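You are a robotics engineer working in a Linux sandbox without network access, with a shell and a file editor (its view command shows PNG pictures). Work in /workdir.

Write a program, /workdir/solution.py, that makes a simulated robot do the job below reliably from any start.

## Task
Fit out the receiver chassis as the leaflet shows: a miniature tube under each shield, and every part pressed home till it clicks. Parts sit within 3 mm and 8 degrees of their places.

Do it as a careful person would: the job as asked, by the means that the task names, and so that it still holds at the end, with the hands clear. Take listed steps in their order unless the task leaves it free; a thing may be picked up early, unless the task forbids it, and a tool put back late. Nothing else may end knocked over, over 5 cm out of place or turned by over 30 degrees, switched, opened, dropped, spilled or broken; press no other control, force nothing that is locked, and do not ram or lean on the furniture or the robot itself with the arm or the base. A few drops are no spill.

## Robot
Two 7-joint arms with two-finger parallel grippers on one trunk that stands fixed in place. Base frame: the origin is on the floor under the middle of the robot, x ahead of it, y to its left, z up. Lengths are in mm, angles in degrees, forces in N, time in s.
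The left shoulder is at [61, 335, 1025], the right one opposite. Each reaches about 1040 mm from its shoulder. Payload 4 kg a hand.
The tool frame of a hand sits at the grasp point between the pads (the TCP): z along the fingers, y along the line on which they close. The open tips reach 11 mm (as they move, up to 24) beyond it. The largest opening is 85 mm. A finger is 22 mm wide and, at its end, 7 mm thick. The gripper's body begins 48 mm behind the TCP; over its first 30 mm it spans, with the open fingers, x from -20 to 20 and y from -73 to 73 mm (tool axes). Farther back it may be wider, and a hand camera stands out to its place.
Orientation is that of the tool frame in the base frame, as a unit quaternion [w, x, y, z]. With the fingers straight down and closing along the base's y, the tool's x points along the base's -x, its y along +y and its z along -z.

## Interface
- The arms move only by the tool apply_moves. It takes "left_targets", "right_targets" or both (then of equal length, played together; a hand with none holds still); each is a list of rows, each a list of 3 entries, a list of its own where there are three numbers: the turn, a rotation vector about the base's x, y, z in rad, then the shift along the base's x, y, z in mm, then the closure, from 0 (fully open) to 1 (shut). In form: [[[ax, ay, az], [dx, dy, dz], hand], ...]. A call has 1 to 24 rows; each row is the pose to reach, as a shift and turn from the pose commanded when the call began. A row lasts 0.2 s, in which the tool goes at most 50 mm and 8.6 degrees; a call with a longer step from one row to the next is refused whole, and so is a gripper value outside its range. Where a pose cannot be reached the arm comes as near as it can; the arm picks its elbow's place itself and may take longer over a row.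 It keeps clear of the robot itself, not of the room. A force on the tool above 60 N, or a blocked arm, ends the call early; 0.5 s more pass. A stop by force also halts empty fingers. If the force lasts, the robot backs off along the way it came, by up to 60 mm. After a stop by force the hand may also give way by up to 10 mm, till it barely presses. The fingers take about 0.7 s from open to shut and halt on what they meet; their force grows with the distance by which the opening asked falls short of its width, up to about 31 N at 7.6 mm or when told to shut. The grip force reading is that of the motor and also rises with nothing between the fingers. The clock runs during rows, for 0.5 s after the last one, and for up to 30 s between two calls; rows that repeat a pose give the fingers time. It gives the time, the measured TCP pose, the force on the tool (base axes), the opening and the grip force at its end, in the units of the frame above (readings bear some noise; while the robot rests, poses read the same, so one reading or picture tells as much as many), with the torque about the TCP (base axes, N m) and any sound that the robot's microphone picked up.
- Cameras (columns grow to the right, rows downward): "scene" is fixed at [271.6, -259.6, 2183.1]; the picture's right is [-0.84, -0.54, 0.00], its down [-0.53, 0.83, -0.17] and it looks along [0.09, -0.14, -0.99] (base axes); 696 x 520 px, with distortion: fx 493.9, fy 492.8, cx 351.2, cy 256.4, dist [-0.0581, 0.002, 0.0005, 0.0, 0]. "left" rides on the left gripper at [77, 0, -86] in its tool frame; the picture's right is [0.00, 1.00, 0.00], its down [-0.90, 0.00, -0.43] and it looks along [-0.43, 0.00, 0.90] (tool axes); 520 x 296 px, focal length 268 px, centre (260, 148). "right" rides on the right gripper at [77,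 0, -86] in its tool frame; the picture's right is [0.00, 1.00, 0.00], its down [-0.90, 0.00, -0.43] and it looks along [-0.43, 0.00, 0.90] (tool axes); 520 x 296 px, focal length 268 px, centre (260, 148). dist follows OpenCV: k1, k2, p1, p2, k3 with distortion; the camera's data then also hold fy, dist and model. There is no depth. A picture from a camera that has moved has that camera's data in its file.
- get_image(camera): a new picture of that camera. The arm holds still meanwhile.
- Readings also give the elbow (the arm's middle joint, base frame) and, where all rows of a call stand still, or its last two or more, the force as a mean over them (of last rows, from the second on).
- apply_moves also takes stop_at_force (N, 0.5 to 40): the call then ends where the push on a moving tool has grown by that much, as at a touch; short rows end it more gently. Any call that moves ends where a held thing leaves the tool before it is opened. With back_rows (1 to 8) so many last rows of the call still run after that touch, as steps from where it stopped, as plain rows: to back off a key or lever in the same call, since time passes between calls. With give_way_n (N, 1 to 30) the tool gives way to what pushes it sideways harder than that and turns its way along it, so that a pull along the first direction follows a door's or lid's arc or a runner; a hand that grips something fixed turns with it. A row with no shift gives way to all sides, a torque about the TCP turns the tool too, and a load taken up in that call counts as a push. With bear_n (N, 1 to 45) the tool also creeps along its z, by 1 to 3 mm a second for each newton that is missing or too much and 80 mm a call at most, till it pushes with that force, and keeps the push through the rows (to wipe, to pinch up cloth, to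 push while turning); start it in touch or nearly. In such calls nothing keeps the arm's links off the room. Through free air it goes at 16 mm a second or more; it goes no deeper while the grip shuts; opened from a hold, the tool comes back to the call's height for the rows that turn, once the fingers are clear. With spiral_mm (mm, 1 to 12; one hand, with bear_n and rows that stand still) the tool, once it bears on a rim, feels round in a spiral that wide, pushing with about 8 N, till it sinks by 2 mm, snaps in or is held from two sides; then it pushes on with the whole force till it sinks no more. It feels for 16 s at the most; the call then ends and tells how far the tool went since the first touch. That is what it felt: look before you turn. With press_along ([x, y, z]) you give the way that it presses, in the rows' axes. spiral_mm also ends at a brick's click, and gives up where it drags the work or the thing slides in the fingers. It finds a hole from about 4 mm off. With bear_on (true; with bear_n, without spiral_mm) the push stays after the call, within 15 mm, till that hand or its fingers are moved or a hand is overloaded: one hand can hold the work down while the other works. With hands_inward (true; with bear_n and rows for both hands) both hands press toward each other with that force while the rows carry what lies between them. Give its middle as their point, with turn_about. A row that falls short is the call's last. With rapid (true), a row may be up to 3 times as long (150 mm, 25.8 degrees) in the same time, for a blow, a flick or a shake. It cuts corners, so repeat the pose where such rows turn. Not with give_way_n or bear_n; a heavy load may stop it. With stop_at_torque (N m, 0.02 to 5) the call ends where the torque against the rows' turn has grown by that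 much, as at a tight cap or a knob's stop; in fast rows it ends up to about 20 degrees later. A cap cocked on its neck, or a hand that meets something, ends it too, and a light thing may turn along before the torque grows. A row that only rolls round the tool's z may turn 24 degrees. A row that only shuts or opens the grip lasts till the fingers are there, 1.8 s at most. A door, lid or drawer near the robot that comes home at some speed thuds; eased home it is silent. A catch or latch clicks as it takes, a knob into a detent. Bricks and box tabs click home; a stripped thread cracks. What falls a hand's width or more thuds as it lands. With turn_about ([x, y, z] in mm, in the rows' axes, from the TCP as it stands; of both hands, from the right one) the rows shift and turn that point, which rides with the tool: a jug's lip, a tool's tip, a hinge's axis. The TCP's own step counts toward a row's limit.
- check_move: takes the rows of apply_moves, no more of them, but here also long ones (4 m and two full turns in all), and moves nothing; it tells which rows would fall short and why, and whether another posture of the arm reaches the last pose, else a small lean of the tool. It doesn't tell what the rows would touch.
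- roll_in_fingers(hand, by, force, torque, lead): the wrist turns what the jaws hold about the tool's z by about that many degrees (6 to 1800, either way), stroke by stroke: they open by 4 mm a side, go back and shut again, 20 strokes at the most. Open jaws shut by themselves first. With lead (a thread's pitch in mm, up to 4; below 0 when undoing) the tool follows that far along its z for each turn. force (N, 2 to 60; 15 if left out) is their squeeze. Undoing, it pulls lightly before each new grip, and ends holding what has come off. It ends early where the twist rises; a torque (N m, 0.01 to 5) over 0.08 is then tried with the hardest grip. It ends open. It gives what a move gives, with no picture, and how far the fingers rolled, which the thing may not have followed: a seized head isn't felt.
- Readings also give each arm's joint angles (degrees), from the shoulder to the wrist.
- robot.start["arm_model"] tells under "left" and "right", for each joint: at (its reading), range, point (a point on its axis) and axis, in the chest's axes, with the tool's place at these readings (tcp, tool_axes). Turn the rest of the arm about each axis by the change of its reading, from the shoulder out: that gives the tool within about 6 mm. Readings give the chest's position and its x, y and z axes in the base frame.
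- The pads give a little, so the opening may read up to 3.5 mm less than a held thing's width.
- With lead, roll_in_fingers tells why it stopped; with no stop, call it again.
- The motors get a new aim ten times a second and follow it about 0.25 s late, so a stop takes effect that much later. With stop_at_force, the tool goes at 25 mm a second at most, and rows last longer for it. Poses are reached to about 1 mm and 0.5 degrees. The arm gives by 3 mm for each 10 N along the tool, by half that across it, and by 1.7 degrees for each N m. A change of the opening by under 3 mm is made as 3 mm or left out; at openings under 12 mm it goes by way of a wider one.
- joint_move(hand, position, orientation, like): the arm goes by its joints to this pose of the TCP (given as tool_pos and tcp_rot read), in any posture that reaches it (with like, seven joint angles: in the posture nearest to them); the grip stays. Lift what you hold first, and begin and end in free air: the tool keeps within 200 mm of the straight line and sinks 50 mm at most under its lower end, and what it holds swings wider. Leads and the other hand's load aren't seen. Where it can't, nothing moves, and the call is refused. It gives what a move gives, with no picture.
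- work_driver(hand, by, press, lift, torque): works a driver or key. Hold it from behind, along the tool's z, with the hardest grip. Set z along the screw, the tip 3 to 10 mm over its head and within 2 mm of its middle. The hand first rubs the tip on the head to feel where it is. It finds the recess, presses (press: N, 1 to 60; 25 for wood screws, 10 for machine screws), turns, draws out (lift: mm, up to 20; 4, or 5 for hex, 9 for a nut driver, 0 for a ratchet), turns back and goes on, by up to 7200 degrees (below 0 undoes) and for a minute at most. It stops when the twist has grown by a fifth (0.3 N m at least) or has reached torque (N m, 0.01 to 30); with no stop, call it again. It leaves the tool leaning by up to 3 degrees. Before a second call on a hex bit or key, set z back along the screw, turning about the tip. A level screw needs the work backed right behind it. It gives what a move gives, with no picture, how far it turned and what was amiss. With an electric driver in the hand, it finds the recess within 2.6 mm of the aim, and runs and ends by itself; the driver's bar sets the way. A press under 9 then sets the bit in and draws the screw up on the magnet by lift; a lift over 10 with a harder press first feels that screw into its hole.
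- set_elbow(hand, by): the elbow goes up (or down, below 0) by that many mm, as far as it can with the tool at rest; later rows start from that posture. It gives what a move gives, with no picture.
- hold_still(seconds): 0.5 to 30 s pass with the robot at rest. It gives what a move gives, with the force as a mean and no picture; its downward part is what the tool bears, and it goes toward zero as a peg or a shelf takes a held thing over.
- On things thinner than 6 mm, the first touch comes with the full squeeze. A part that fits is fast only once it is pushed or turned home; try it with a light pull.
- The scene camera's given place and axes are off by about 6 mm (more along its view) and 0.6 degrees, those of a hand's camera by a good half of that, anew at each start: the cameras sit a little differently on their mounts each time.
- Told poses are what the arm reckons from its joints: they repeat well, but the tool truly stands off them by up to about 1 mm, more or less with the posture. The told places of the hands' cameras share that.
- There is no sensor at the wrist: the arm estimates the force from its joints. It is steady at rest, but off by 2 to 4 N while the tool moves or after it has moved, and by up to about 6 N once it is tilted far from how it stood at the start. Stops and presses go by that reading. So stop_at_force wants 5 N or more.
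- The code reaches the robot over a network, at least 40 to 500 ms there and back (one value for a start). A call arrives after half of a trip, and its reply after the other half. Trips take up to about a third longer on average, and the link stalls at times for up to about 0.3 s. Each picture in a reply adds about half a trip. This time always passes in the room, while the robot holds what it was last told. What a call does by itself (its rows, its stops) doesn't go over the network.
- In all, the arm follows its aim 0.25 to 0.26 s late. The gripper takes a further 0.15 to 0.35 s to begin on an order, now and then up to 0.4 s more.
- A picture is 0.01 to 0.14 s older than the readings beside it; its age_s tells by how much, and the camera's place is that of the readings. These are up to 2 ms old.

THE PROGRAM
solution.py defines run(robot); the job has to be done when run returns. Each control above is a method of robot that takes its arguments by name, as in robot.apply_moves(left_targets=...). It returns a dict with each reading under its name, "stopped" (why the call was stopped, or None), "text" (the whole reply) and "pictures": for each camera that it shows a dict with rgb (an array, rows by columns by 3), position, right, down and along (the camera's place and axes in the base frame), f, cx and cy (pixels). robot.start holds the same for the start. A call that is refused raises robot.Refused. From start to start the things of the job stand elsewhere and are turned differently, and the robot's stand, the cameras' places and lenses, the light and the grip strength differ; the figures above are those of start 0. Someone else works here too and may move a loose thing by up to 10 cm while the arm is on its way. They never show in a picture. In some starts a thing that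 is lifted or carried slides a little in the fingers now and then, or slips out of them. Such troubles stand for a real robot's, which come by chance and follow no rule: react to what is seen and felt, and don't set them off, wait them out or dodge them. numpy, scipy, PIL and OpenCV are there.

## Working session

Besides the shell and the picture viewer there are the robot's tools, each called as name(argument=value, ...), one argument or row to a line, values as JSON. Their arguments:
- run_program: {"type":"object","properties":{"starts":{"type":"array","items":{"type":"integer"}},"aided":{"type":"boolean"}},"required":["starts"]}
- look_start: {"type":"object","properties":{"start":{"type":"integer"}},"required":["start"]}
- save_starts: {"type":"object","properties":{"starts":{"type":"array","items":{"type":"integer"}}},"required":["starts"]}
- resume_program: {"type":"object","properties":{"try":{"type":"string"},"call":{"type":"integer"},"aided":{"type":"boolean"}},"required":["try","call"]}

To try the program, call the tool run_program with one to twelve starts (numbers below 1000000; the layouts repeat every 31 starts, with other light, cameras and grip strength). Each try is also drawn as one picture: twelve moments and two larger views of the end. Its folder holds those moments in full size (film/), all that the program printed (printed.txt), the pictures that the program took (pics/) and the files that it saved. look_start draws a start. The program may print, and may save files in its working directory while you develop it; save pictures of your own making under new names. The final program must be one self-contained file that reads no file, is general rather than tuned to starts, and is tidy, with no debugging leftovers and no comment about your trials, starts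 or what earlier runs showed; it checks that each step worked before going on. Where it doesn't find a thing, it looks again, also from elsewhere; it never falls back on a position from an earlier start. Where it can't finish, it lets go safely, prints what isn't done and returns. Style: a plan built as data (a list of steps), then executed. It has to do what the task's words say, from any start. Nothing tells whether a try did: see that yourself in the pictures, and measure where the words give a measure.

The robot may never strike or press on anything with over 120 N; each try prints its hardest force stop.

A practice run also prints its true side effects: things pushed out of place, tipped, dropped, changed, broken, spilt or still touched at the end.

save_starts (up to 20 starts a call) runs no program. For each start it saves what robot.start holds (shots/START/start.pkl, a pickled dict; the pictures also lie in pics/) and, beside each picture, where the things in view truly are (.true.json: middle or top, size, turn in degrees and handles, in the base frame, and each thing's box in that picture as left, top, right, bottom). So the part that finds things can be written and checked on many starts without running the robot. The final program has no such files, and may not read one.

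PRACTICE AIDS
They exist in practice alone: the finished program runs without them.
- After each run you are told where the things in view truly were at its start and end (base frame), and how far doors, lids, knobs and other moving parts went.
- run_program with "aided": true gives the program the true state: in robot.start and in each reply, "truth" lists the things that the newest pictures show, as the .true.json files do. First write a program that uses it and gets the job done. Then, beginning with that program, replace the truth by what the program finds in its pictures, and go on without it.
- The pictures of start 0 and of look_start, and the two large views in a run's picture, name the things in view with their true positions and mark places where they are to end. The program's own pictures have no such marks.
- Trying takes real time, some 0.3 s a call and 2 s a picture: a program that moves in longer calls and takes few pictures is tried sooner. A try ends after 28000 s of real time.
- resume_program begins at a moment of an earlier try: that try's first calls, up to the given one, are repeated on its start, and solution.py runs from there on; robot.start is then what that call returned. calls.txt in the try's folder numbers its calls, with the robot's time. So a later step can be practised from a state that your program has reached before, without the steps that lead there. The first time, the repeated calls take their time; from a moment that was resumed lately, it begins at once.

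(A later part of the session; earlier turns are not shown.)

run_program(
  starts=[44,45,46,47,48,49,50,51,52,53,54,55],
  aided=true,
)

```text
start 44: the program ran to its end; ended at 575 s after 455 calls; force stops 0; side effects: none; picture: runs/012_start44/film.png
truly, at the start (base frame, mm): filter capacitor middle [813.0, -399.0, 784.0], turned -84.0 degrees; tall glass tube middle [769.0, 101.0, 793.0], turned -100.0 degrees; short glass tube middle [818.0, -449.0, 782.0], turned -84.0 degrees; black metal tube middle [760.0, 51.0, 776.0], turned -100.0 degrees; red metal tube middle [709.0, 61.0, 776.0], turned -100.0 degrees; miniature tube middle [615.0, 128.0, 775.0], turned -100.0 degrees; tube shield middle [607.0, 79.0, 783.0], turned -100.0 degrees; miniature tube middle [658.0, 70.0, 775.0], turned -100.0 degrees; tube shield middle [667.0, 119.0, 783.0], turned -100.0 degrees; miniature tube middle [663.0, -465.0, 775.0], turned -84.0 degrees; tube shield middle [657.0, -416.0, 783.0], turned -84.0 degrees; miniature tube middle [709.0, -410.0, 775.0], turned -84.0 degrees; tube shield middle [715.0, -460.0, 783.0], turned -84.0 degrees; red coil can middle [761.0, -405.0, 777.0], turned -84.0 degrees; yellow coil can middle [718.0, 110.0, 777.0], turned -100.0 degrees; green coil can middle [766.0, -454.0, 777.0], turned -84.0 degrees
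truly, at the end (base frame, mm): filter capacitor middle [712.0, -113.0, 821.0], turned -89.0 degrees; tall glass tube middle [712.0, -160.0, 830.0], turned -90.0 degrees; short glass tube middle [712.0, -207.0, 819.0], turned -90.0 degrees; black metal tube middle [712.0, -253.0, 813.0], turned -90.0 degrees; red metal tube middle [712.0, -299.0, 813.0], turned -90.0 degrees; miniature tube middle [656.0, -121.0, 815.0], turned -91.0 degrees; tube shield middle [656.0, -33.0, 816.0], turned -99.0 degrees; miniature tube middle [656.0, -33.0, 815.0], turned -90.0 degrees; tube shield middle [656.0, -121.0, 816.0], turned -91.0 degrees; miniature tube middle [656.0, -297.0, 815.0], turned -90.0 degrees; tube shield middle [656.0, -209.0, 817.0], turned -94.0 degrees; miniature tube middle [656.0, -209.0, 815.0], turned -90.0 degrees; tube shield middle [655.0, -297.0, 817.0], turned -89.0 degrees; red coil can middle [656.0, -77.0, 813.0], turned -90.0 degrees; yellow coil can middle [656.0, -165.0, 813.0], turned -90.0 degrees; green coil can middle [656.0, -253.0, 813.0], turned -90.0 degrees
Not done: the shield did not click 369.6
Not done: the shield did not click 407.5
done 17

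start 45: the program ran to its end; ended at 555 s after 412 calls; force stops 0; side effects: none; picture: runs/012_start45/film.png
truly, at the start (base frame, mm): filter capacitor middle [755.0, -403.0, 784.0], turned -96.0 degrees; tall glass tube middle [754.0, 119.0, 793.0], turned -92.0 degrees; short glass tube middle [749.0, -453.0, 782.0], turned -96.0 degrees; black metal tube middle [752.0, 69.0, 776.0], turned -92.0 degrees; red metal tube middle [700.0, 71.0, 776.0], turned -92.0 degrees; miniature tube middle [599.0, 126.0, 775.0], turned -92.0 degrees; tube shield middle [596.0, 76.0, 783.0], turned -92.0 degrees; miniature tube middle [648.0, 73.0, 775.0], turned -92.0 degrees; tube shield middle [650.0, 123.0, 783.0], turned -92.0 degrees; miniature tube middle [594.0, -435.0, 775.0], turned -96.0 degrees; tube shield middle [600.0, -386.0, 783.0], turned -96.0 degrees; miniature tube middle [652.0, -391.0, 775.0], turned -96.0 degrees; tube shield middle [646.0, -441.0, 783.0], turned -96.0 degrees; red coil can middle [703.0, -397.0, 777.0], turned -96.0 degrees; yellow coil can middle [702.0, 121.0, 777.0], turned -92.0 degrees; green coil can middle [698.0, -447.0, 777.0], turned -96.0 degrees
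truly, at the end (base frame, mm): filter capacitor middle [712.0, -113.0, 821.0], turned -90.0 degrees; tall glass tube middle [712.0, -160.0, 830.0], turned -90.0 degrees; short glass tube middle [712.0, -207.0, 819.0], turned -90.0 degrees; black metal tube middle [712.0, -253.0, 813.0], turned -90.0 degrees; red metal tube middle [712.0, -299.0, 813.0], turned -90.0 degrees; miniature tube middle [656.0, -121.0, 815.0], turned -90.0 degrees; tube shield middle [656.0, -33.0, 816.0], turned -90.0 degrees; tube shield middle [656.0, -121.0, 816.0], turned -91.0 degrees; miniature tube middle [656.0, -297.0, 815.0], turned -90.0 degrees; tube shield middle [656.0, -209.0, 816.0], turned -90.0 degrees; miniature tube middle [656.0, -209.0, 815.0], turned -90.0 degrees; tube shield middle [656.0, -297.0, 816.0], turned -90.0 degrees; red coil can middle [656.0, -77.0, 813.0], turned -90.0 degrees; yellow coil can middle [656.0, -165.0, 813.0], turned -89.0 degrees; green coil can middle [656.0, -253.0, 813.0], turned -90.0 degrees; fluted knob middle [602.0, -255.0, 802.0], turned -91.0 degrees
done 19

start 46: the program ran to its end; ended at 683 s after 428 calls; force stops 0; side effects: none; picture: runs/012_start46/film.png
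truly, at the start (base frame, mm): filter capacitor middle [760.0, -370.0, 784.0], turned -84.0 degrees; tall glass tube middle [824.0, 88.0, 793.0], turned -91.0 degrees; short glass tube middle [765.0, -420.0, 782.0], turned -84.0 degrees; black metal tube middle [823.0, 38.0, 776.0], turned -91.0 degrees; red metal tube middle [771.0, 38.0, 776.0], turned -91.0 degrees; miniature tube middle [668.0, 89.0, 775.0], turned -91.0 degrees; tube shield middle [667.0, 39.0, 783.0], turned -91.0 degrees; miniature tube middle [719.0, 39.0, 775.0], turned -91.0 degrees; tube shield middle [720.0, 89.0, 783.0], turned -91.0 degrees; miniature tube middle [610.0, -437.0, 775.0], turned -84.0 degrees; tube shield middle [605.0, -388.0, 783.0], turned -84.0 degrees; miniature tube middle [656.0, -382.0, 775.0], turned -84.0 degrees; tube shield middle [662.0, -432.0, 783.0], turned -84.0 degrees; red coil can middle [708.0, -376.0, 777.0], turned -84.0 degrees; yellow coil can middle [772.0, 88.0, 777.0], turned -91.0 degrees; green coil can middle [714.0, -426.0, 777.0], turned -84.0 degrees
truly, at the end (base frame, mm): filter capacitor middle [712.0, -114.0, 821.0], turned -91.0 degrees; tall glass tube middle [712.0, -160.0, 830.0], turned -90.0 degrees; short glass tube middle [712.0, -207.0, 819.0], turned -89.0 degrees; black metal tube middle [712.0, -253.0, 813.0], turned -90.0 degrees; red metal tube middle [712.0, -299.0, 813.0], turned -90.0 degrees; miniature tube middle [656.0, -121.0, 815.0], turned -90.0 degrees; tube shield middle [656.0, -33.0, 816.0], turned -90.0 degrees; miniature tube middle [656.0, -33.0, 815.0], turned -89.0 degrees; tube shield middle [656.0, -121.0, 816.0], turned -91.0 degrees; miniature tube middle [656.0, -297.0, 815.0], turned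 -89.0 degrees; tube shield middle [656.0, -209.0, 816.0], turned -110.0 degrees; miniature tube middle [656.0, -209.0, 815.0], turned -90.0 degrees; tube shield middle [656.0, -297.0, 816.0], turned -107.0 degrees; red coil can middle [656.0, -77.0, 813.0], turned -89.0 degrees; yellow coil can middle [656.0, -165.0, 813.0], turned -89.0 degrees; green coil can middle [656.0, -253.0, 813.0], turned -90.0 degrees
done 19

start 47: the program ran to its end; ended at 578 s after 412 calls; force stops 0; side effects: none; picture: runs/012_start47/film.png
truly, at the start (base frame, mm): filter capacitor middle [787.0, -409.0, 784.0], turned -93.0 degrees; tall glass tube middle [781.0, 136.0, 793.0], turned -85.0 degrees; short glass tube middle [784.0, -459.0, 782.0], turned -93.0 degrees; black metal tube middle [785.0, 87.0, 776.0], turned -85.0 degrees; red metal tube middle [733.0, 82.0, 776.0], turned -85.0 degrees; miniature tube middle [625.0, 124.0, 775.0], turned -85.0 degrees; tube shield middle [629.0, 74.0, 783.0], turned -85.0 degrees; miniature tube middle [681.0, 78.0, 775.0], turned -85.0 degrees; tube shield middle [677.0, 128.0, 783.0], turned -85.0 degrees; miniature tube middle [629.0, -451.0, 775.0], turned -93.0 degrees; tube shield middle [631.0, -401.0, 783.0], turned -93.0 degrees; miniature tube middle [683.0, -404.0, 775.0], turned -93.0 degrees; tube shield middle [680.0, -454.0, 783.0], turned -93.0 degrees; red coil can middle [735.0, -406.0, 777.0], turned -93.0 degrees; yellow coil can middle [729.0, 132.0, 777.0], turned -85.0 degrees; green coil can middle [732.0, -456.0, 777.0], turned -93.0 degrees
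truly, at the end (base frame, mm): filter capacitor middle [712.0, -113.0, 821.0], turned -90.0 degrees; tall glass tube middle [712.0, -160.0, 830.0], turned -91.0 degrees; short glass tube middle [712.0, -207.0, 819.0], turned -90.0 degrees; black metal tube middle [712.0, -253.0, 813.0], turned -94.0 degrees; red metal tube middle [712.0, -299.0, 813.0], turned -91.0 degrees; miniature tube middle [656.0, -121.0, 815.0], turned -90.0 degrees; tube shield middle [656.0, -33.0, 816.0], turned -91.0 degrees; miniature tube middle [656.0, -33.0, 815.0], turned -90.0 degrees; tube shield middle [656.0, -121.0, 816.0], turned -91.0 degrees; miniature tube middle [656.0, -297.0, 815.0], turned -90.0 degrees; tube shield middle [656.0, -209.0, 816.0], turned -90.0 degrees; miniature tube middle [656.0, -209.0, 815.0], turned -91.0 degrees; tube shield middle [656.0, -297.0, 816.0], turned -90.0 degrees; red coil can middle [656.0, -77.0, 813.0], turned -90.0 degrees; yellow coil can middle [656.0, -165.0, 813.0], turned -88.0 degrees; green coil can middle [656.0, -253.0, 813.0], turned -91.0 degrees
done 19

start 48: the program ran to its end; ended at 560 s after 454 calls; force stops 0; side effects: none; picture: runs/012_start48/film.png
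truly, at the start (base frame, mm): filter capacitor middle [787.0, -376.0, 784.0], turned -90.0 degrees; tall glass tube middle [764.0, 118.0, 793.0], turned -83.0 degrees; short glass tube middle [787.0, -426.0, 782.0], turned -90.0 degrees; black metal tube middle [770.0, 69.0, 776.0], turned -83.0 degrees; red metal tube middle [719.0, 62.0, 776.0], turned -83.0 degrees; miniature tube middle [609.0, 98.0, 775.0], turned -83.0 degrees; tube shield middle [616.0, 49.0, 783.0], turned -83.0 degrees; miniature tube middle [667.0, 55.0, 775.0], turned -83.0 degrees; tube shield middle [661.0, 105.0, 783.0], turned -83.0 degrees; miniature tube middle [631.0, -426.0, 775.0], turned -90.0 degrees; tube shield middle [631.0, -376.0, 783.0], turned -90.0 degrees; miniature tube middle [683.0, -376.0, 775.0], turned -90.0 degrees; tube shield middle [683.0, -426.0, 783.0], turned -90.0 degrees; red coil can middle [735.0, -376.0, 777.0], turned -90.0 degrees; yellow coil can middle [712.0, 112.0, 777.0], turned -83.0 degrees; green coil can middle [735.0, -426.0, 777.0], turned -90.0 degrees
truly, at the end (base frame, mm): filter capacitor middle [712.0, -113.0, 821.0], turned -91.0 degrees; tall glass tube middle [712.0, -160.0, 830.0], turned -89.0 degrees; short glass tube middle [712.0, -207.0, 819.0], turned -90.0 degrees; black metal tube middle [712.0, -253.0, 813.0], turned -90.0 degrees; red metal tube middle [712.0, -299.0, 813.0], turned -90.0 degrees; miniature tube middle [656.0, -121.0, 815.0], turned -90.0 degrees; tube shield middle [656.0, -33.0, 817.0], turned -101.0 degrees; miniature tube middle [656.0, -33.0, 815.0], turned -90.0 degrees; tube shield middle [656.0, -121.0, 816.0], turned -90.0 degrees; miniature tube middle [656.0, -297.0, 815.0], turned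 -90.0 degrees; tube shield middle [656.0, -209.0, 816.0], turned -107.0 degrees; miniature tube middle [656.0, -209.0, 815.0], turned -90.0 degrees; tube shield middle [656.0, -298.0, 817.0], turned -106.0 degrees; red coil can middle [656.0, -77.0, 813.0], turned -89.0 degrees; yellow coil can middle [656.0, -165.0, 813.0], turned -89.0 degrees; green coil can middle [656.0, -253.0, 813.0], turned -89.0 degrees
Not done: the shield did not click 316.2
Not done: the shield did not click 409.3
done 17

start 49: the program ran to its end; ended at 664 s after 409 calls; force stops 0; side effects: none; picture: runs/012_start49/film.png
truly, at the start (base frame, mm): filter capacitor middle [775.0, -381.0, 784.0], turned -75.0 degrees; tall glass tube middle [760.0, 114.0, 793.0], turned -94.0 degrees; short glass tube middle [787.0, -429.0, 782.0], turned -75.0 degrees; black metal tube middle [756.0, 64.0, 776.0], turned -94.0 degrees; red metal tube middle [704.0, 68.0, 776.0], turned -94.0 degrees; miniature tube middle [604.0, 126.0, 775.0], turned -94.0 degrees; tube shield middle [600.0, 76.0, 783.0], turned -94.0 degrees; miniature tube middle [652.0, 72.0, 775.0], turned -94.0 degrees; tube shield middle [656.0, 122.0, 783.0], turned -94.0 degrees; miniature tube middle [637.0, -469.0, 775.0], turned -75.0 degrees; tube shield middle [624.0, -421.0, 783.0], turned -75.0 degrees; miniature tube middle [674.0, -407.0, 775.0], turned -75.0 degrees; tube shield middle [687.0, -456.0, 783.0], turned -75.0 degrees; red coil can middle [724.0, -394.0, 777.0], turned -75.0 degrees; yellow coil can middle [708.0, 118.0, 777.0], turned -94.0 degrees; green coil can middle [737.0, -442.0, 777.0], turned -75.0 degrees
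truly, at the end (base frame, mm): filter capacitor middle [712.0, -113.0, 821.0], turned -90.0 degrees; tall glass tube middle [712.0, -160.0, 830.0], turned -90.0 degrees; short glass tube middle [712.0, -207.0, 819.0], turned -90.0 degrees; black metal tube middle [712.0, -253.0, 813.0], turned -91.0 degrees; red metal tube middle [712.0, -299.0, 813.0], turned -90.0 degrees; miniature tube middle [656.0, -121.0, 815.0], turned -90.0 degrees; tube shield middle [656.0, -33.0, 816.0], turned -90.0 degrees; tube shield middle [656.0, -121.0, 816.0], turned -89.0 degrees; miniature tube middle [656.0, -297.0, 815.0], turned -90.0 degrees; tube shield middle [656.0, -209.0, 816.0], turned -90.0 degrees; miniature tube middle [656.0, -209.0, 815.0], turned -89.0 degrees; tube shield middle [656.0, -297.0, 816.0], turned -90.0 degrees; red coil can middle [656.0, -77.0, 813.0], turned -90.0 degrees; yellow coil can middle [656.0, -165.0, 813.0], turned -88.0 degrees; green coil can middle [656.0, -253.0, 813.0], turned -90.0 degrees; fluted knob middle [602.0, -255.0, 802.0], turned -90.0 degrees
done 19

start 50: the program ran to its end; ended at 705 s after 429 calls; force stops 0; side effects: none; picture: runs/012_start50/film.png
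truly, at the start (base frame, mm): filter capacitor middle [766.0, -381.0, 784.0], turned -92.0 degrees; tall glass tube middle [817.0, 142.0, 793.0], turned -83.0 degrees; short glass tube middle [765.0, -431.0, 782.0], turned -92.0 degrees; black metal tube middle [823.0, 92.0, 776.0], turned -83.0 degrees; red metal tube middle [772.0, 86.0, 776.0], turned -83.0 degrees; miniature tube middle [662.0, 123.0, 775.0], turned -83.0 degrees; tube shield middle [668.0, 73.0, 783.0], turned -83.0 degrees; miniature tube middle [720.0, 80.0, 775.0], turned -83.0 degrees; tube shield middle [714.0, 129.0, 783.0], turned -83.0 degrees; miniature tube middle [609.0, -425.0, 775.0], turned -92.0 degrees; tube shield middle [611.0, -375.0, 783.0], turned -92.0 degrees; miniature tube middle [663.0, -377.0, 775.0], turned -92.0 degrees; tube shield middle [661.0, -427.0, 783.0], turned -92.0 degrees; red coil can middle [715.0, -379.0, 777.0], turned -92.0 degrees; yellow coil can middle [766.0, 135.0, 777.0], turned -83.0 degrees; green coil can middle [713.0, -429.0, 777.0], turned -92.0 degrees
truly, at the end (base frame, mm): filter capacitor middle [712.0, -113.0, 821.0], turned -91.0 degrees; tall glass tube middle [712.0, -160.0, 830.0], turned -90.0 degrees; short glass tube middle [712.0, -207.0, 819.0], turned -90.0 degrees; black metal tube middle [712.0, -253.0, 813.0], turned -90.0 degrees; red metal tube middle [712.0, -299.0, 813.0], turned -90.0 degrees; miniature tube middle [656.0, -121.0, 815.0], turned -90.0 degrees; tube shield middle [656.0, -33.0, 817.0], turned -94.0 degrees; tube shield middle [656.0, -121.0, 816.0], turned -91.0 degrees; miniature tube middle [656.0, -297.0, 815.0], turned -90.0 degrees; tube shield middle [656.0, -209.0, 816.0], turned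 -106.0 degrees; miniature tube middle [656.0, -209.0, 815.0], turned -90.0 degrees; tube shield middle [656.0, -297.0, 816.0], turned -108.0 degrees; red coil can middle [656.0, -77.0, 813.0], turned -89.0 degrees; yellow coil can middle [656.0, -165.0, 813.0], turned -89.0 degrees; green coil can middle [656.0, -253.0, 813.0], turned -89.0 degrees; fluted knob middle [602.0, -255.0, 802.0], turned -93.0 degrees
done 19

start 51: the program ran to its end; ended at 648 s after 415 calls; force stops 0; side effects: none; picture: runs/012_start51/film.png
truly, at the start (base frame, mm): filter capacitor middle [765.0, -441.0, 784.0], turned -102.0 degrees; tall glass tube middle [776.0, 93.0, 793.0], turned -96.0 degrees; short glass tube middle [754.0, -489.0, 782.0], turned -102.0 degrees; black metal tube middle [771.0, 44.0, 776.0], turned -96.0 degrees; red metal tube middle [719.0, 49.0, 776.0], turned -96.0 degrees; miniature tube middle [621.0, 110.0, 775.0], turned -96.0 degrees; tube shield middle [616.0, 60.0, 783.0], turned -96.0 degrees; miniature tube middle [668.0, 55.0, 775.0], turned -96.0 degrees; tube shield middle [673.0, 104.0, 783.0], turned -96.0 degrees; miniature tube middle [602.0, -457.0, 775.0], turned -102.0 degrees; tube shield middle [612.0, -408.0, 783.0], turned -102.0 degrees; miniature tube middle [663.0, -419.0, 775.0], turned -102.0 degrees; tube shield middle [653.0, -468.0, 783.0], turned -102.0 degrees; red coil can middle [714.0, -430.0, 777.0], turned -102.0 degrees; yellow coil can middle [725.0, 99.0, 777.0], turned -96.0 degrees; green coil can middle [703.0, -479.0, 777.0], turned -102.0 degrees
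truly, at the end (base frame, mm): filter capacitor middle [712.0, -113.0, 821.0], turned -90.0 degrees; tall glass tube middle [712.0, -160.0, 830.0], turned -90.0 degrees; short glass tube middle [712.0, -207.0, 819.0], turned -90.0 degrees; black metal tube middle [712.0, -253.0, 813.0], turned -90.0 degrees; red metal tube middle [712.0, -299.0, 813.0], turned -90.0 degrees; miniature tube middle [656.0, -121.0, 815.0], turned -90.0 degrees; tube shield middle [656.0, -33.0, 816.0], turned -90.0 degrees; miniature tube middle [656.0, -33.0, 815.0], turned -89.0 degrees; tube shield middle [656.0, -121.0, 816.0], turned -90.0 degrees; miniature tube middle [656.0, -297.0, 815.0], turned -90.0 degrees; tube shield middle [656.0, -209.0, 816.0], turned -90.0 degrees; miniature tube middle [656.0, -209.0, 815.0], turned -90.0 degrees; tube shield middle [656.0, -297.0, 816.0], turned -90.0 degrees; red coil can middle [656.0, -77.0, 813.0], turned -89.0 degrees; yellow coil can middle [656.0, -165.0, 813.0], turned -88.0 degrees; green coil can middle [656.0, -253.0, 813.0], turned -89.0 degrees
done 19

start 52: the program ran to its end; ended at 639 s after 407 calls; force stops 0; side effects: none; picture: runs/012_start52/film.png
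truly, at the start (base frame, mm): filter capacitor middle [808.0, -385.0, 784.0], turned -83.0 degrees; tall glass tube middle [776.0, 109.0, 793.0], turned -93.0 degrees; short glass tube middle [814.0, -434.0, 782.0], turned -83.0 degrees; black metal tube middle [774.0, 59.0, 776.0], turned -93.0 degrees; red metal tube middle [722.0, 62.0, 776.0], turned -93.0 degrees; miniature tube middle [621.0, 117.0, 775.0], turned -93.0 degrees; tube shield middle [618.0, 67.0, 783.0], turned -93.0 degrees; miniature tube middle [670.0, 65.0, 775.0], turned -93.0 degrees; tube shield middle [673.0, 115.0, 783.0], turned -93.0 degrees; miniature tube middle [659.0, -452.0, 775.0], turned -83.0 degrees; tube shield middle [653.0, -402.0, 783.0], turned -83.0 degrees; miniature tube middle [704.0, -396.0, 775.0], turned -83.0 degrees; tube shield middle [710.0, -446.0, 783.0], turned -83.0 degrees; red coil can middle [756.0, -390.0, 777.0], turned -83.0 degrees; yellow coil can middle [725.0, 112.0, 777.0], turned -93.0 degrees; green coil can middle [762.0, -440.0, 777.0], turned -83.0 degrees
truly, at the end (base frame, mm): filter capacitor middle [712.0, -113.0, 821.0], turned -90.0 degrees; tall glass tube middle [712.0, -160.0, 830.0], turned -90.0 degrees; short glass tube middle [712.0, -207.0, 819.0], turned -91.0 degrees; black metal tube middle [712.0, -253.0, 813.0], turned -91.0 degrees; red metal tube middle [712.0, -299.0, 813.0], turned -93.0 degrees; miniature tube middle [656.0, -121.0, 815.0], turned -79.0 degrees; tube shield middle [656.0, -33.0, 816.0], turned -99.0 degrees; miniature tube middle [656.0, -33.0, 815.0], turned -90.0 degrees; tube shield middle [656.0, -121.0, 816.0], turned -90.0 degrees; miniature tube middle [656.0, -297.0, 815.0], turned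 -90.0 degrees; tube shield middle [656.0, -209.0, 816.0], turned -90.0 degrees; miniature tube middle [656.0, -209.0, 815.0], turned -90.0 degrees; tube shield middle [656.0, -297.0, 816.0], turned -108.0 degrees; red coil can middle [656.0, -77.0, 813.0], turned -90.0 degrees; yellow coil can middle [656.0, -165.0, 813.0], turned -89.0 degrees; green coil can middle [656.0, -253.0, 813.0], turned -90.0 degrees
done 19

start 53: the program ran to its end; ended at 538 s after 411 calls; force stops 0; side effects: none; picture: runs/012_start53/film.png
truly, at the start (base frame, mm): filter capacitor middle [770.0, -397.0, 784.0], turned -80.0 degrees; tall glass tube middle [777.0, 107.0, 793.0], turned -99.0 degrees; short glass tube middle [779.0, -446.0, 782.0], turned -80.0 degrees; black metal tube middle [770.0, 57.0, 776.0], turned -99.0 degrees; red metal tube middle [718.0, 65.0, 776.0], turned -99.0 degrees; miniature tube middle [623.0, 130.0, 775.0], turned -99.0 degrees; tube shield middle [616.0, 81.0, 783.0], turned -99.0 degrees; miniature tube middle [667.0, 73.0, 775.0], turned -99.0 degrees; tube shield middle [675.0, 122.0, 783.0], turned -99.0 degrees; miniature tube middle [625.0, -473.0, 775.0], turned -80.0 degrees; tube shield middle [616.0, -424.0, 783.0], turned -80.0 degrees; miniature tube middle [667.0, -415.0, 775.0], turned -80.0 degrees; tube shield middle [676.0, -464.0, 783.0], turned -80.0 degrees; red coil can middle [719.0, -406.0, 777.0], turned -80.0 degrees; yellow coil can middle [726.0, 115.0, 777.0], turned -99.0 degrees; green coil can middle [727.0, -455.0, 777.0], turned -80.0 degrees
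truly, at the end (base frame, mm): filter capacitor middle [712.0, -114.0, 821.0], turned -91.0 degrees; tall glass tube middle [712.0, -160.0, 830.0], turned -90.0 degrees; short glass tube middle [712.0, -207.0, 819.0], turned -90.0 degrees; black metal tube middle [712.0, -253.0, 813.0], turned -90.0 degrees; red metal tube middle [712.0, -299.0, 813.0], turned -90.0 degrees; miniature tube middle [656.0, -121.0, 815.0], turned -90.0 degrees; tube shield middle [656.0, -33.0, 816.0], turned -92.0 degrees; tube shield middle [656.0, -121.0, 816.0], turned -91.0 degrees; miniature tube middle [656.0, -297.0, 815.0], turned -90.0 degrees; tube shield middle [656.0, -209.0, 816.0], turned -90.0 degrees; miniature tube middle [656.0, -209.0, 815.0], turned -90.0 degrees; tube shield middle [656.0, -297.0, 816.0], turned -90.0 degrees; red coil can middle [656.0, -77.0, 813.0], turned -90.0 degrees; yellow coil can middle [656.0, -165.0, 813.0], turned -91.0 degrees; green coil can middle [656.0, -253.0, 813.0], turned -89.0 degrees; fluted knob middle [602.0, -255.0, 802.0], turned -91.0 degrees
done 19

start 54: the program ran to its end; ended at 664 s after 461 calls; force stops 0; side effects: none; picture: runs/012_start54/film.png
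truly, at the start (base frame, mm): filter capacitor middle [771.0, -396.0, 784.0], turned -90.0 degrees; tall glass tube middle [778.0, 134.0, 793.0], turned -85.0 degrees; short glass tube middle [771.0, -446.0, 782.0], turned -90.0 degrees; black metal tube middle [782.0, 84.0, 776.0], turned -85.0 degrees; red metal tube middle [730.0, 80.0, 776.0], turned -85.0 degrees; miniature tube middle [622.0, 122.0, 775.0], turned -85.0 degrees; tube shield middle [626.0, 72.0, 783.0], turned -85.0 degrees; miniature tube middle [678.0, 76.0, 775.0], turned -85.0 degrees; tube shield middle [674.0, 126.0, 783.0], turned -85.0 degrees; miniature tube middle [615.0, -447.0, 775.0], turned -90.0 degrees; tube shield middle [615.0, -397.0, 783.0], turned -90.0 degrees; miniature tube middle [667.0, -397.0, 775.0], turned -90.0 degrees; tube shield middle [667.0, -447.0, 783.0], turned -90.0 degrees; red coil can middle [719.0, -397.0, 777.0], turned -90.0 degrees; yellow coil can middle [726.0, 130.0, 777.0], turned -85.0 degrees; green coil can middle [719.0, -447.0, 777.0], turned -90.0 degrees
truly, at the end (base frame, mm): filter capacitor middle [776.0, -102.0, 777.0], turned -114.0 degrees; tall glass tube middle [712.0, -160.0, 830.0], turned -90.0 degrees; short glass tube middle [712.0, -207.0, 819.0], turned -90.0 degrees; black metal tube middle [712.0, -253.0, 813.0], turned -90.0 degrees; red metal tube middle [712.0, -299.0, 813.0], turned -86.0 degrees; miniature tube middle [656.0, -121.0, 815.0], turned -90.0 degrees; tube shield middle [656.0, -33.0, 816.0], turned -94.0 degrees; tube shield middle [656.0, -121.0, 816.0], turned -91.0 degrees; miniature tube middle [656.0, -297.0, 815.0], turned -90.0 degrees; tube shield middle [656.0, -210.0, 817.0], turned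 -103.0 degrees; miniature tube middle [656.0, -209.0, 815.0], turned -90.0 degrees; tube shield middle [656.0, -297.0, 817.0], turned -94.0 degrees; red coil can middle [656.0, -77.0, 813.0], turned -89.0 degrees; yellow coil can middle [656.0, -165.0, 813.0], turned -90.0 degrees; green coil can middle [656.0, -253.0, 813.0], turned -90.0 degrees; fluted knob middle [602.0, -255.0, 802.0], turned -90.0 degrees
Not done: the right arm stopped: stopped in row 10 (right hand): the held thing left the tool; the commanded pose is now the measured one 77.5
Not done: the shield did not click 430.5
Not done: the shield did not click 475.8
done 16

start 55: the program ran to its end; ended at 523 s after 406 calls; force stops 0; side effects: none; picture: runs/012_start55/film.png
truly, at the start (base frame, mm): filter capacitor middle [766.0, -445.0, 784.0], turned -103.0 degrees; tall glass tube middle [773.0, 101.0, 793.0], turned -89.0 degrees; short glass tube middle [755.0, -493.0, 782.0], turned -103.0 degrees; black metal tube middle [774.0, 51.0, 776.0], turned -89.0 degrees; red metal tube middle [722.0, 50.0, 776.0], turned -89.0 degrees; miniature tube middle [617.0, 97.0, 775.0], turned -89.0 degrees; tube shield middle [618.0, 47.0, 783.0], turned -89.0 degrees; miniature tube middle [670.0, 48.0, 775.0], turned -89.0 degrees; tube shield middle [669.0, 98.0, 783.0], turned -89.0 degrees; miniature tube middle [603.0, -459.0, 775.0], turned -103.0 degrees; tube shield middle [614.0, -410.0, 783.0], turned -103.0 degrees; miniature tube middle [664.0, -422.0, 775.0], turned -103.0 degrees; tube shield middle [653.0, -470.0, 783.0], turned -103.0 degrees; red coil can middle [715.0, -433.0, 777.0], turned -103.0 degrees; yellow coil can middle [721.0, 100.0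, 777.0], turned -89.0 degrees; green coil can middle [704.0, -482.0, 777.0], turned -103.0 degrees
truly, at the end (base frame, mm): filter capacitor middle [712.0, -113.0, 821.0], turned -94.0 degrees; tall glass tube middle [712.0, -160.0, 830.0], turned -90.0 degrees; short glass tube middle [712.0, -207.0, 819.0], turned -90.0 degrees; black metal tube middle [712.0, -253.0, 813.0], turned -90.0 degrees; red metal tube middle [712.0, -299.0, 813.0], turned -89.0 degrees; miniature tube middle [656.0, -121.0, 815.0], turned -90.0 degrees; tube shield middle [656.0, -33.0, 816.0], turned -90.0 degrees; miniature tube middle [656.0, -33.0, 815.0], turned -90.0 degrees; tube shield middle [656.0, -121.0, 816.0], turned -91.0 degrees; miniature tube middle [656.0, -297.0, 815.0], turned -90.0 degrees; tube shield middle [656.0, -209.0, 816.0], turned -91.0 degrees; miniature tube middle [656.0, -209.0, 815.0], turned -90.0 degrees; tube shield middle [656.0, -297.0, 816.0], turned -90.0 degrees; red coil can middle [656.0, -77.0, 813.0], turned -90.0 degrees; yellow coil can middle [656.0, -165.0, 813.0], turned -90.0 degrees; green coil can middle [656.0, -253.0, 813.0], turned -90.0 degrees
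done 19
```

```bash
cd /workdir; grep -H "FAIL\|!!" runs/012*/log.txt | cut -c1-250
```

```text
runs/012_start44/log.txt:FAIL the shield did not click
runs/012_start44/log.txt:FAIL the shield did not click
runs/012_start48/log.txt:FAIL the shield did not click
runs/012_start48/log.txt:FAIL the shield did not click
runs/012_start50/log.txt:      !! 398.30 None pop
runs/012_start54/log.txt:      !! 76.30 stopped in row 10 (right hand): the held thing left the tool; the commanded pose is now the measured one None
runs/012_start54/log.txt:FAIL the right arm stopped: stopped in row 10 (right hand): the held thing left the tool; the commanded pose is now the measured one
runs/012_start54/log.txt:FAIL the shield did not click
runs/012_start54/log.txt:FAIL the shield did not click
```

```bash
cd /workdir && ls && wc -l src/* dev/*.py && cat src/a_geometry.py src/b_kit.py
```

```text
__pycache__
dev
pics
runs
shots
solution.py
src
start0
v
   78 src/a_geometry.py
  131 src/b_kit.py
  177 src/c_vision.py
  106 src/d_arm.py
   91 src/e_room.py
  204 src/f_job.py
   98 dev/ba.py
   56 dev/base.py
   14 dev/e1.py
   24 dev/e2.py
   33 dev/e3.py
    8 dev/e4.py
   30 dev/e5.py
   14 dev/e6.py
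   21 dev/e7.py
   49 dev/hook.py
   25 dev/kin.py
   28 dev/off.py
   30 dev/t1.py
   28 dev/t2.py
   41 dev/t3.py
   18 dev/t4.py
   17 dev/t5.py
   21 dev/t6.py
   27 dev/t7.py
   16 dev/t8.py
   15 dev/t9.py
   39 dev/tri.py
   11 dev/view.py
 1450 total
"""Fits out the receiver chassis in the order of its leaflet.

The hand cameras find the chassis, the racks and the parts by fitting their outlines to the pictures.
Lengths are in mm, angles in degrees, forces in N. A pose is a 4 x 4 matrix in the base frame.
"""
from copy import copy
from dataclasses import dataclass

import cv2
import numpy as np
from scipy.spatial.transform import Rotation

UP = np.array([0.0, 0.0, 1.0])


class Setback(Exception):
    """A move or a check that did not work out."""


# ---------------------------------------------------------------- geometry

def turn(vector):
    return Rotation.from_rotvec(vector, degrees=True).as_matrix()


def turn_vector(matrix):
    return Rotation.from_matrix(matrix).as_rotvec(degrees=True)


def pose(position=(0, 0, 0), rotation=np.eye(3)):
    matrix = np.eye(4)
    matrix[:3, :3], matrix[:3, 3] = rotation, position
    return matrix


def level_pose(x, y, z, yaw=0.0):
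    return pose((x, y, z), turn((0, 0, yaw)))


def inverse(matrix):
    return np.linalg.inv(matrix)


def moved(matrix, points):
    return np.asarray(points, float) @ matrix[:3, :3].T + matrix[:3, 3]


def shifted(matrix, by):
    return pose(by) @ matrix


def yaw_of(matrix):
    return np.degrees(np.arctan2(matrix[1, 0], matrix[0, 0]))


def length(vector):
    return np.linalg.norm(vector, axis=-1)


def unit(vector):
    return vector / np.maximum(length(vector), 1e-9)[..., None]


def leaning(yaw, tilt):
    """Tool axes with the fingers leaning outward from straight down and the camera on the far side."""
    return turn((0, 0, yaw)) @ turn((0, -tilt, 0)) @ np.diag([1.0, -1.0, -1.0])


def lathe(*profile, at=(0, 0), sides=32):
    """Corners of a round body, given as pairs of height and radius."""
    angle = (np.arange(sides) + 0.5) * 2 * np.pi / sides
    return np.array([(at[0] + r * np.cos(a), at[1] + r * np.sin(a), z) for z, r in profile for a in angle])


def block(half_x, half_y, *heights, at=(0, 0)):
    return np.array([(at[0] + a * half_x, at[1] + b * half_y, z) for z in heights for a in (-1, 1) for b in (-1, 1)], float)


# ---------------------------------------------------------------- the kit

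# A shape is a list of convex pieces, from the bottom up. Each comes with the mix of red, green and blue
# that is greater inside its outline than outside. HIDES marks a piece that only covers what is behind it.
DARK, LIGHT = (-0.33, -0.33, -0.33), (0.33, 0.33, 0.33)
REDDER, GREENER, BLUER, YELLOWER = (1, -1, 0), (-1, 1, 0), (-0.8, 0, 0.8), (0.4, 0.4, -0.8)
LESS_BLUE, MORE_RED, WOODEN, HIDES = (0, 0, -1), (1, 0, 0), (1.5, -1.5, 0), None


@dataclass
class Kind:
    shape: list
    width: float = 0.0      # between the fingers
    grips: tuple = ()       # heights above the foot at which it can be held
    plug: float = 0.0       # how far it reaches below its foot
    travel: float = 0.0     # how far it moves from entering its place to being home
    square: bool = False


def metal_tube(mix):
    return Kind([(lathe((0, 15.5), (9, 15.6)), DARK if mix is DARK else HIDES),
                 (lathe((9, 12.8), (51, 12.8), (53, 12), (54, 10.5)), mix)], 25.9, (40, 44), 12, 12)


def coil_can(mix):
    return Kind([(block(11, 11, 0, 40), HIDES), (block(11.1, 11.1, 40, 52), mix), (lathe((52, 2.6)), DARK)],
                22, (36, 42), 8, 8, square=True)


KINDS = {
    'capacitor': Kind([(lathe((0, 17), (8, 17)), DARK), (lathe((8, 17), (69, 17)), BLUER), (lathe((69.5, 14)), MORE_RED)],
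                      34.3, (52, 58), 12, 12),
    'tall tube': Kind([(lathe((0, 15.5), (21, 15.5)), DARK), (lathe((21, 17), (72, 17)), DARK),
                       (lathe((72, 17), (77, 15.8), (82, 13), (86, 8), (88, 2)), DARK)], 34.3, (58, 64), 12, 12),
    'short tube': Kind([(lathe((0, 15.5), (21, 15.5)), DARK), (lathe((21, 14), (52, 14)), DARK),
                        (lathe((52, 14), (57, 13), (61, 10.7), (64.5, 6.3), (66, 2)), DARK)], 28, (42, 46), 12, 12),
    'black tube': metal_tube(DARK),
    'red tube': metal_tube(REDDER),
    'miniature tube': Kind([(lathe((0, 9), (34, 9)), DARK), (lathe((34, 8.6), (39, 8.4), (42, 6.5), (47, 1.5)), DARK)],
                           17.8, (26, 30), 7, 7),
    'shield': Kind([(lathe((0, 12.7), (55, 12.7)), BLUER), (lathe((56, 11.1)), LIGHT), (lathe((56, 5)), DARK)],
                   25.5, (40, 44), 0, 55),
    'red can': coil_can(REDDER),
    'yellow can': coil_can(YELLOWER),
    'green can': coil_can(GREENER),
    'knob': Kind([(lathe((0, 14.7), (2.5, 14.7)), DARK), (lathe((2.5, 12), (19.5, 12)), DARK), (lathe((19.7, 8.1)), LIGHT)],
                 24.1, (12,), 0, 13),
}

# Places on the chassis: x to the rear, y to the left, z above the plate.
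OCTAL = [(52, 51.7 - 46.5 * i, 4) for i in range(5)]
MINIATURE = [(-4, y, 7) for y in (132, 44, -44, -132)]
SQUARE = [(-4, y, 2.5) for y in (88, 0, -88)]
SHAFTS = [(-58, y, 3.2) for y in (90, 0, -90)]

CHASSIS = Kind([(block(85.1, 160.1, -45, 0), HIDES), (block(85.1, 160.1, 0), LIGHT)]
               + [(lathe((0, 16.85), (3.5, 16.85), at=at), DARK) for at in OCTAL]
               + [(lathe((0, 10.3), (6.5, 10.3), at=at), DARK) for at in MINIATURE]
               + [(block(11.86, 11.86, 0, 2.5, at=at), DARK) for at in SQUARE]
               + [(lathe((0, 5.3), at=(-25, at[1])), LESS_BLUE) for at in SQUARE]
               + [(lathe((0, 7), (3.5, 7), at=at, sides=6), DARK) for at in SHAFTS]
               + [(lathe((3.5, 3), (16, 3), at=at), HIDES) for at in SHAFTS])
TRANSFORMER = Kind([(block(25, 32, 0, 44), HIDES), (block(21, 28, 44, 62), HIDES)])
TRANSFORMER_AT = (52, 118, 0)
CHASSIS_HEIGHT, RACK_HEIGHT = 45, 12
RACK = Kind([(block(130, 50, -RACK_HEIGHT, 0), WOODEN)])

# How the kit comes packed: the left and the right slot of each row, from the rear.
RACK_ROWS = (104, 52, 0, -52, -104)
PACKING = {
    'left': [('tall tube', 'black tube'), ('yellow can', 'red tube'), ('shield', 'miniature tube'),
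             ('miniature tube', 'shield'), ('knob', 'knob')],
    'right': [('capacitor', 'short tube'), ('red can', 'green can'), ('miniature tube', 'shield'),
              ('shield', 'miniature tube'), ('knob', None)],
}

# The leaflet, step by step: a part and its place on the chassis.
PLAN = ([*zip(('capacitor', 'tall tube', 'short tube', 'black tube', 'red tube'), OCTAL)]
        + [('miniature tube', at) for at in MINIATURE]
        + [('shield', (x, y, 0)) for x, y, _ in MINIATURE]
        + [*zip(('red can', 'yellow can', 'green can'), SQUARE)]
        + [('knob', at) for at in SHAFTS])


class Thing:
    """Something that stands free, or rides on a rack, on the chassis or in a hand."""

    def __init__(self, name, kind, place, on=None):
        self.name, self.kind, self.place, self.on = name, kind, place, on

    @property
    def pose(self):
        return self.place if self.on is None else self.on.pose @ self.place

    @pose.setter
    def pose(self, matrix):
        self.place = matrix if self.on is None else inverse(self.on.pose) @ matrix

    @property
    def position(self):
        return self.pose[:3, 3]

    def attach(self, to):
        matrix = self.pose
        self.on = to
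        self.pose = matrix


def open_pads(opening):
    """The dark pads of the wide open fingers, in the tool frame."""
    rounded = ((10.7, -25.8), (10.7, 7.2), (9.5, 10), (6.7, 11.2))
    return Kind([(np.vstack([block(x, 0.8, z, at=(0, side * (opening / 2 + 0.85))) for x, z in rounded]), DARK)
                 for side in (-1, 1)])


def finger_tip(opening):
    return np.interp(opening, (0, 35, 60, 85), (24, 23, 19.5, 11.2))


def finger_pieces(opening):
    """Convex pieces of both fingers in the tool frame."""
    half, tip = opening / 2, finger_tip(opening)
    pieces = []
    for side in (-1, 1):
        pieces += [block(11, 3.5, tip - 37, tip, at=(0, side * (half + 3.5))),
                   block(7, 3.5, tip - 42, tip - 6, at=(0, side * (half + 10))),
                   np.vstack([block(14, 12, tip - 40, tip - 57, at=(0, side * (half + 19))),
                              block(19, 26, -70, at=(0, side * 42))])]
    return pieces
```

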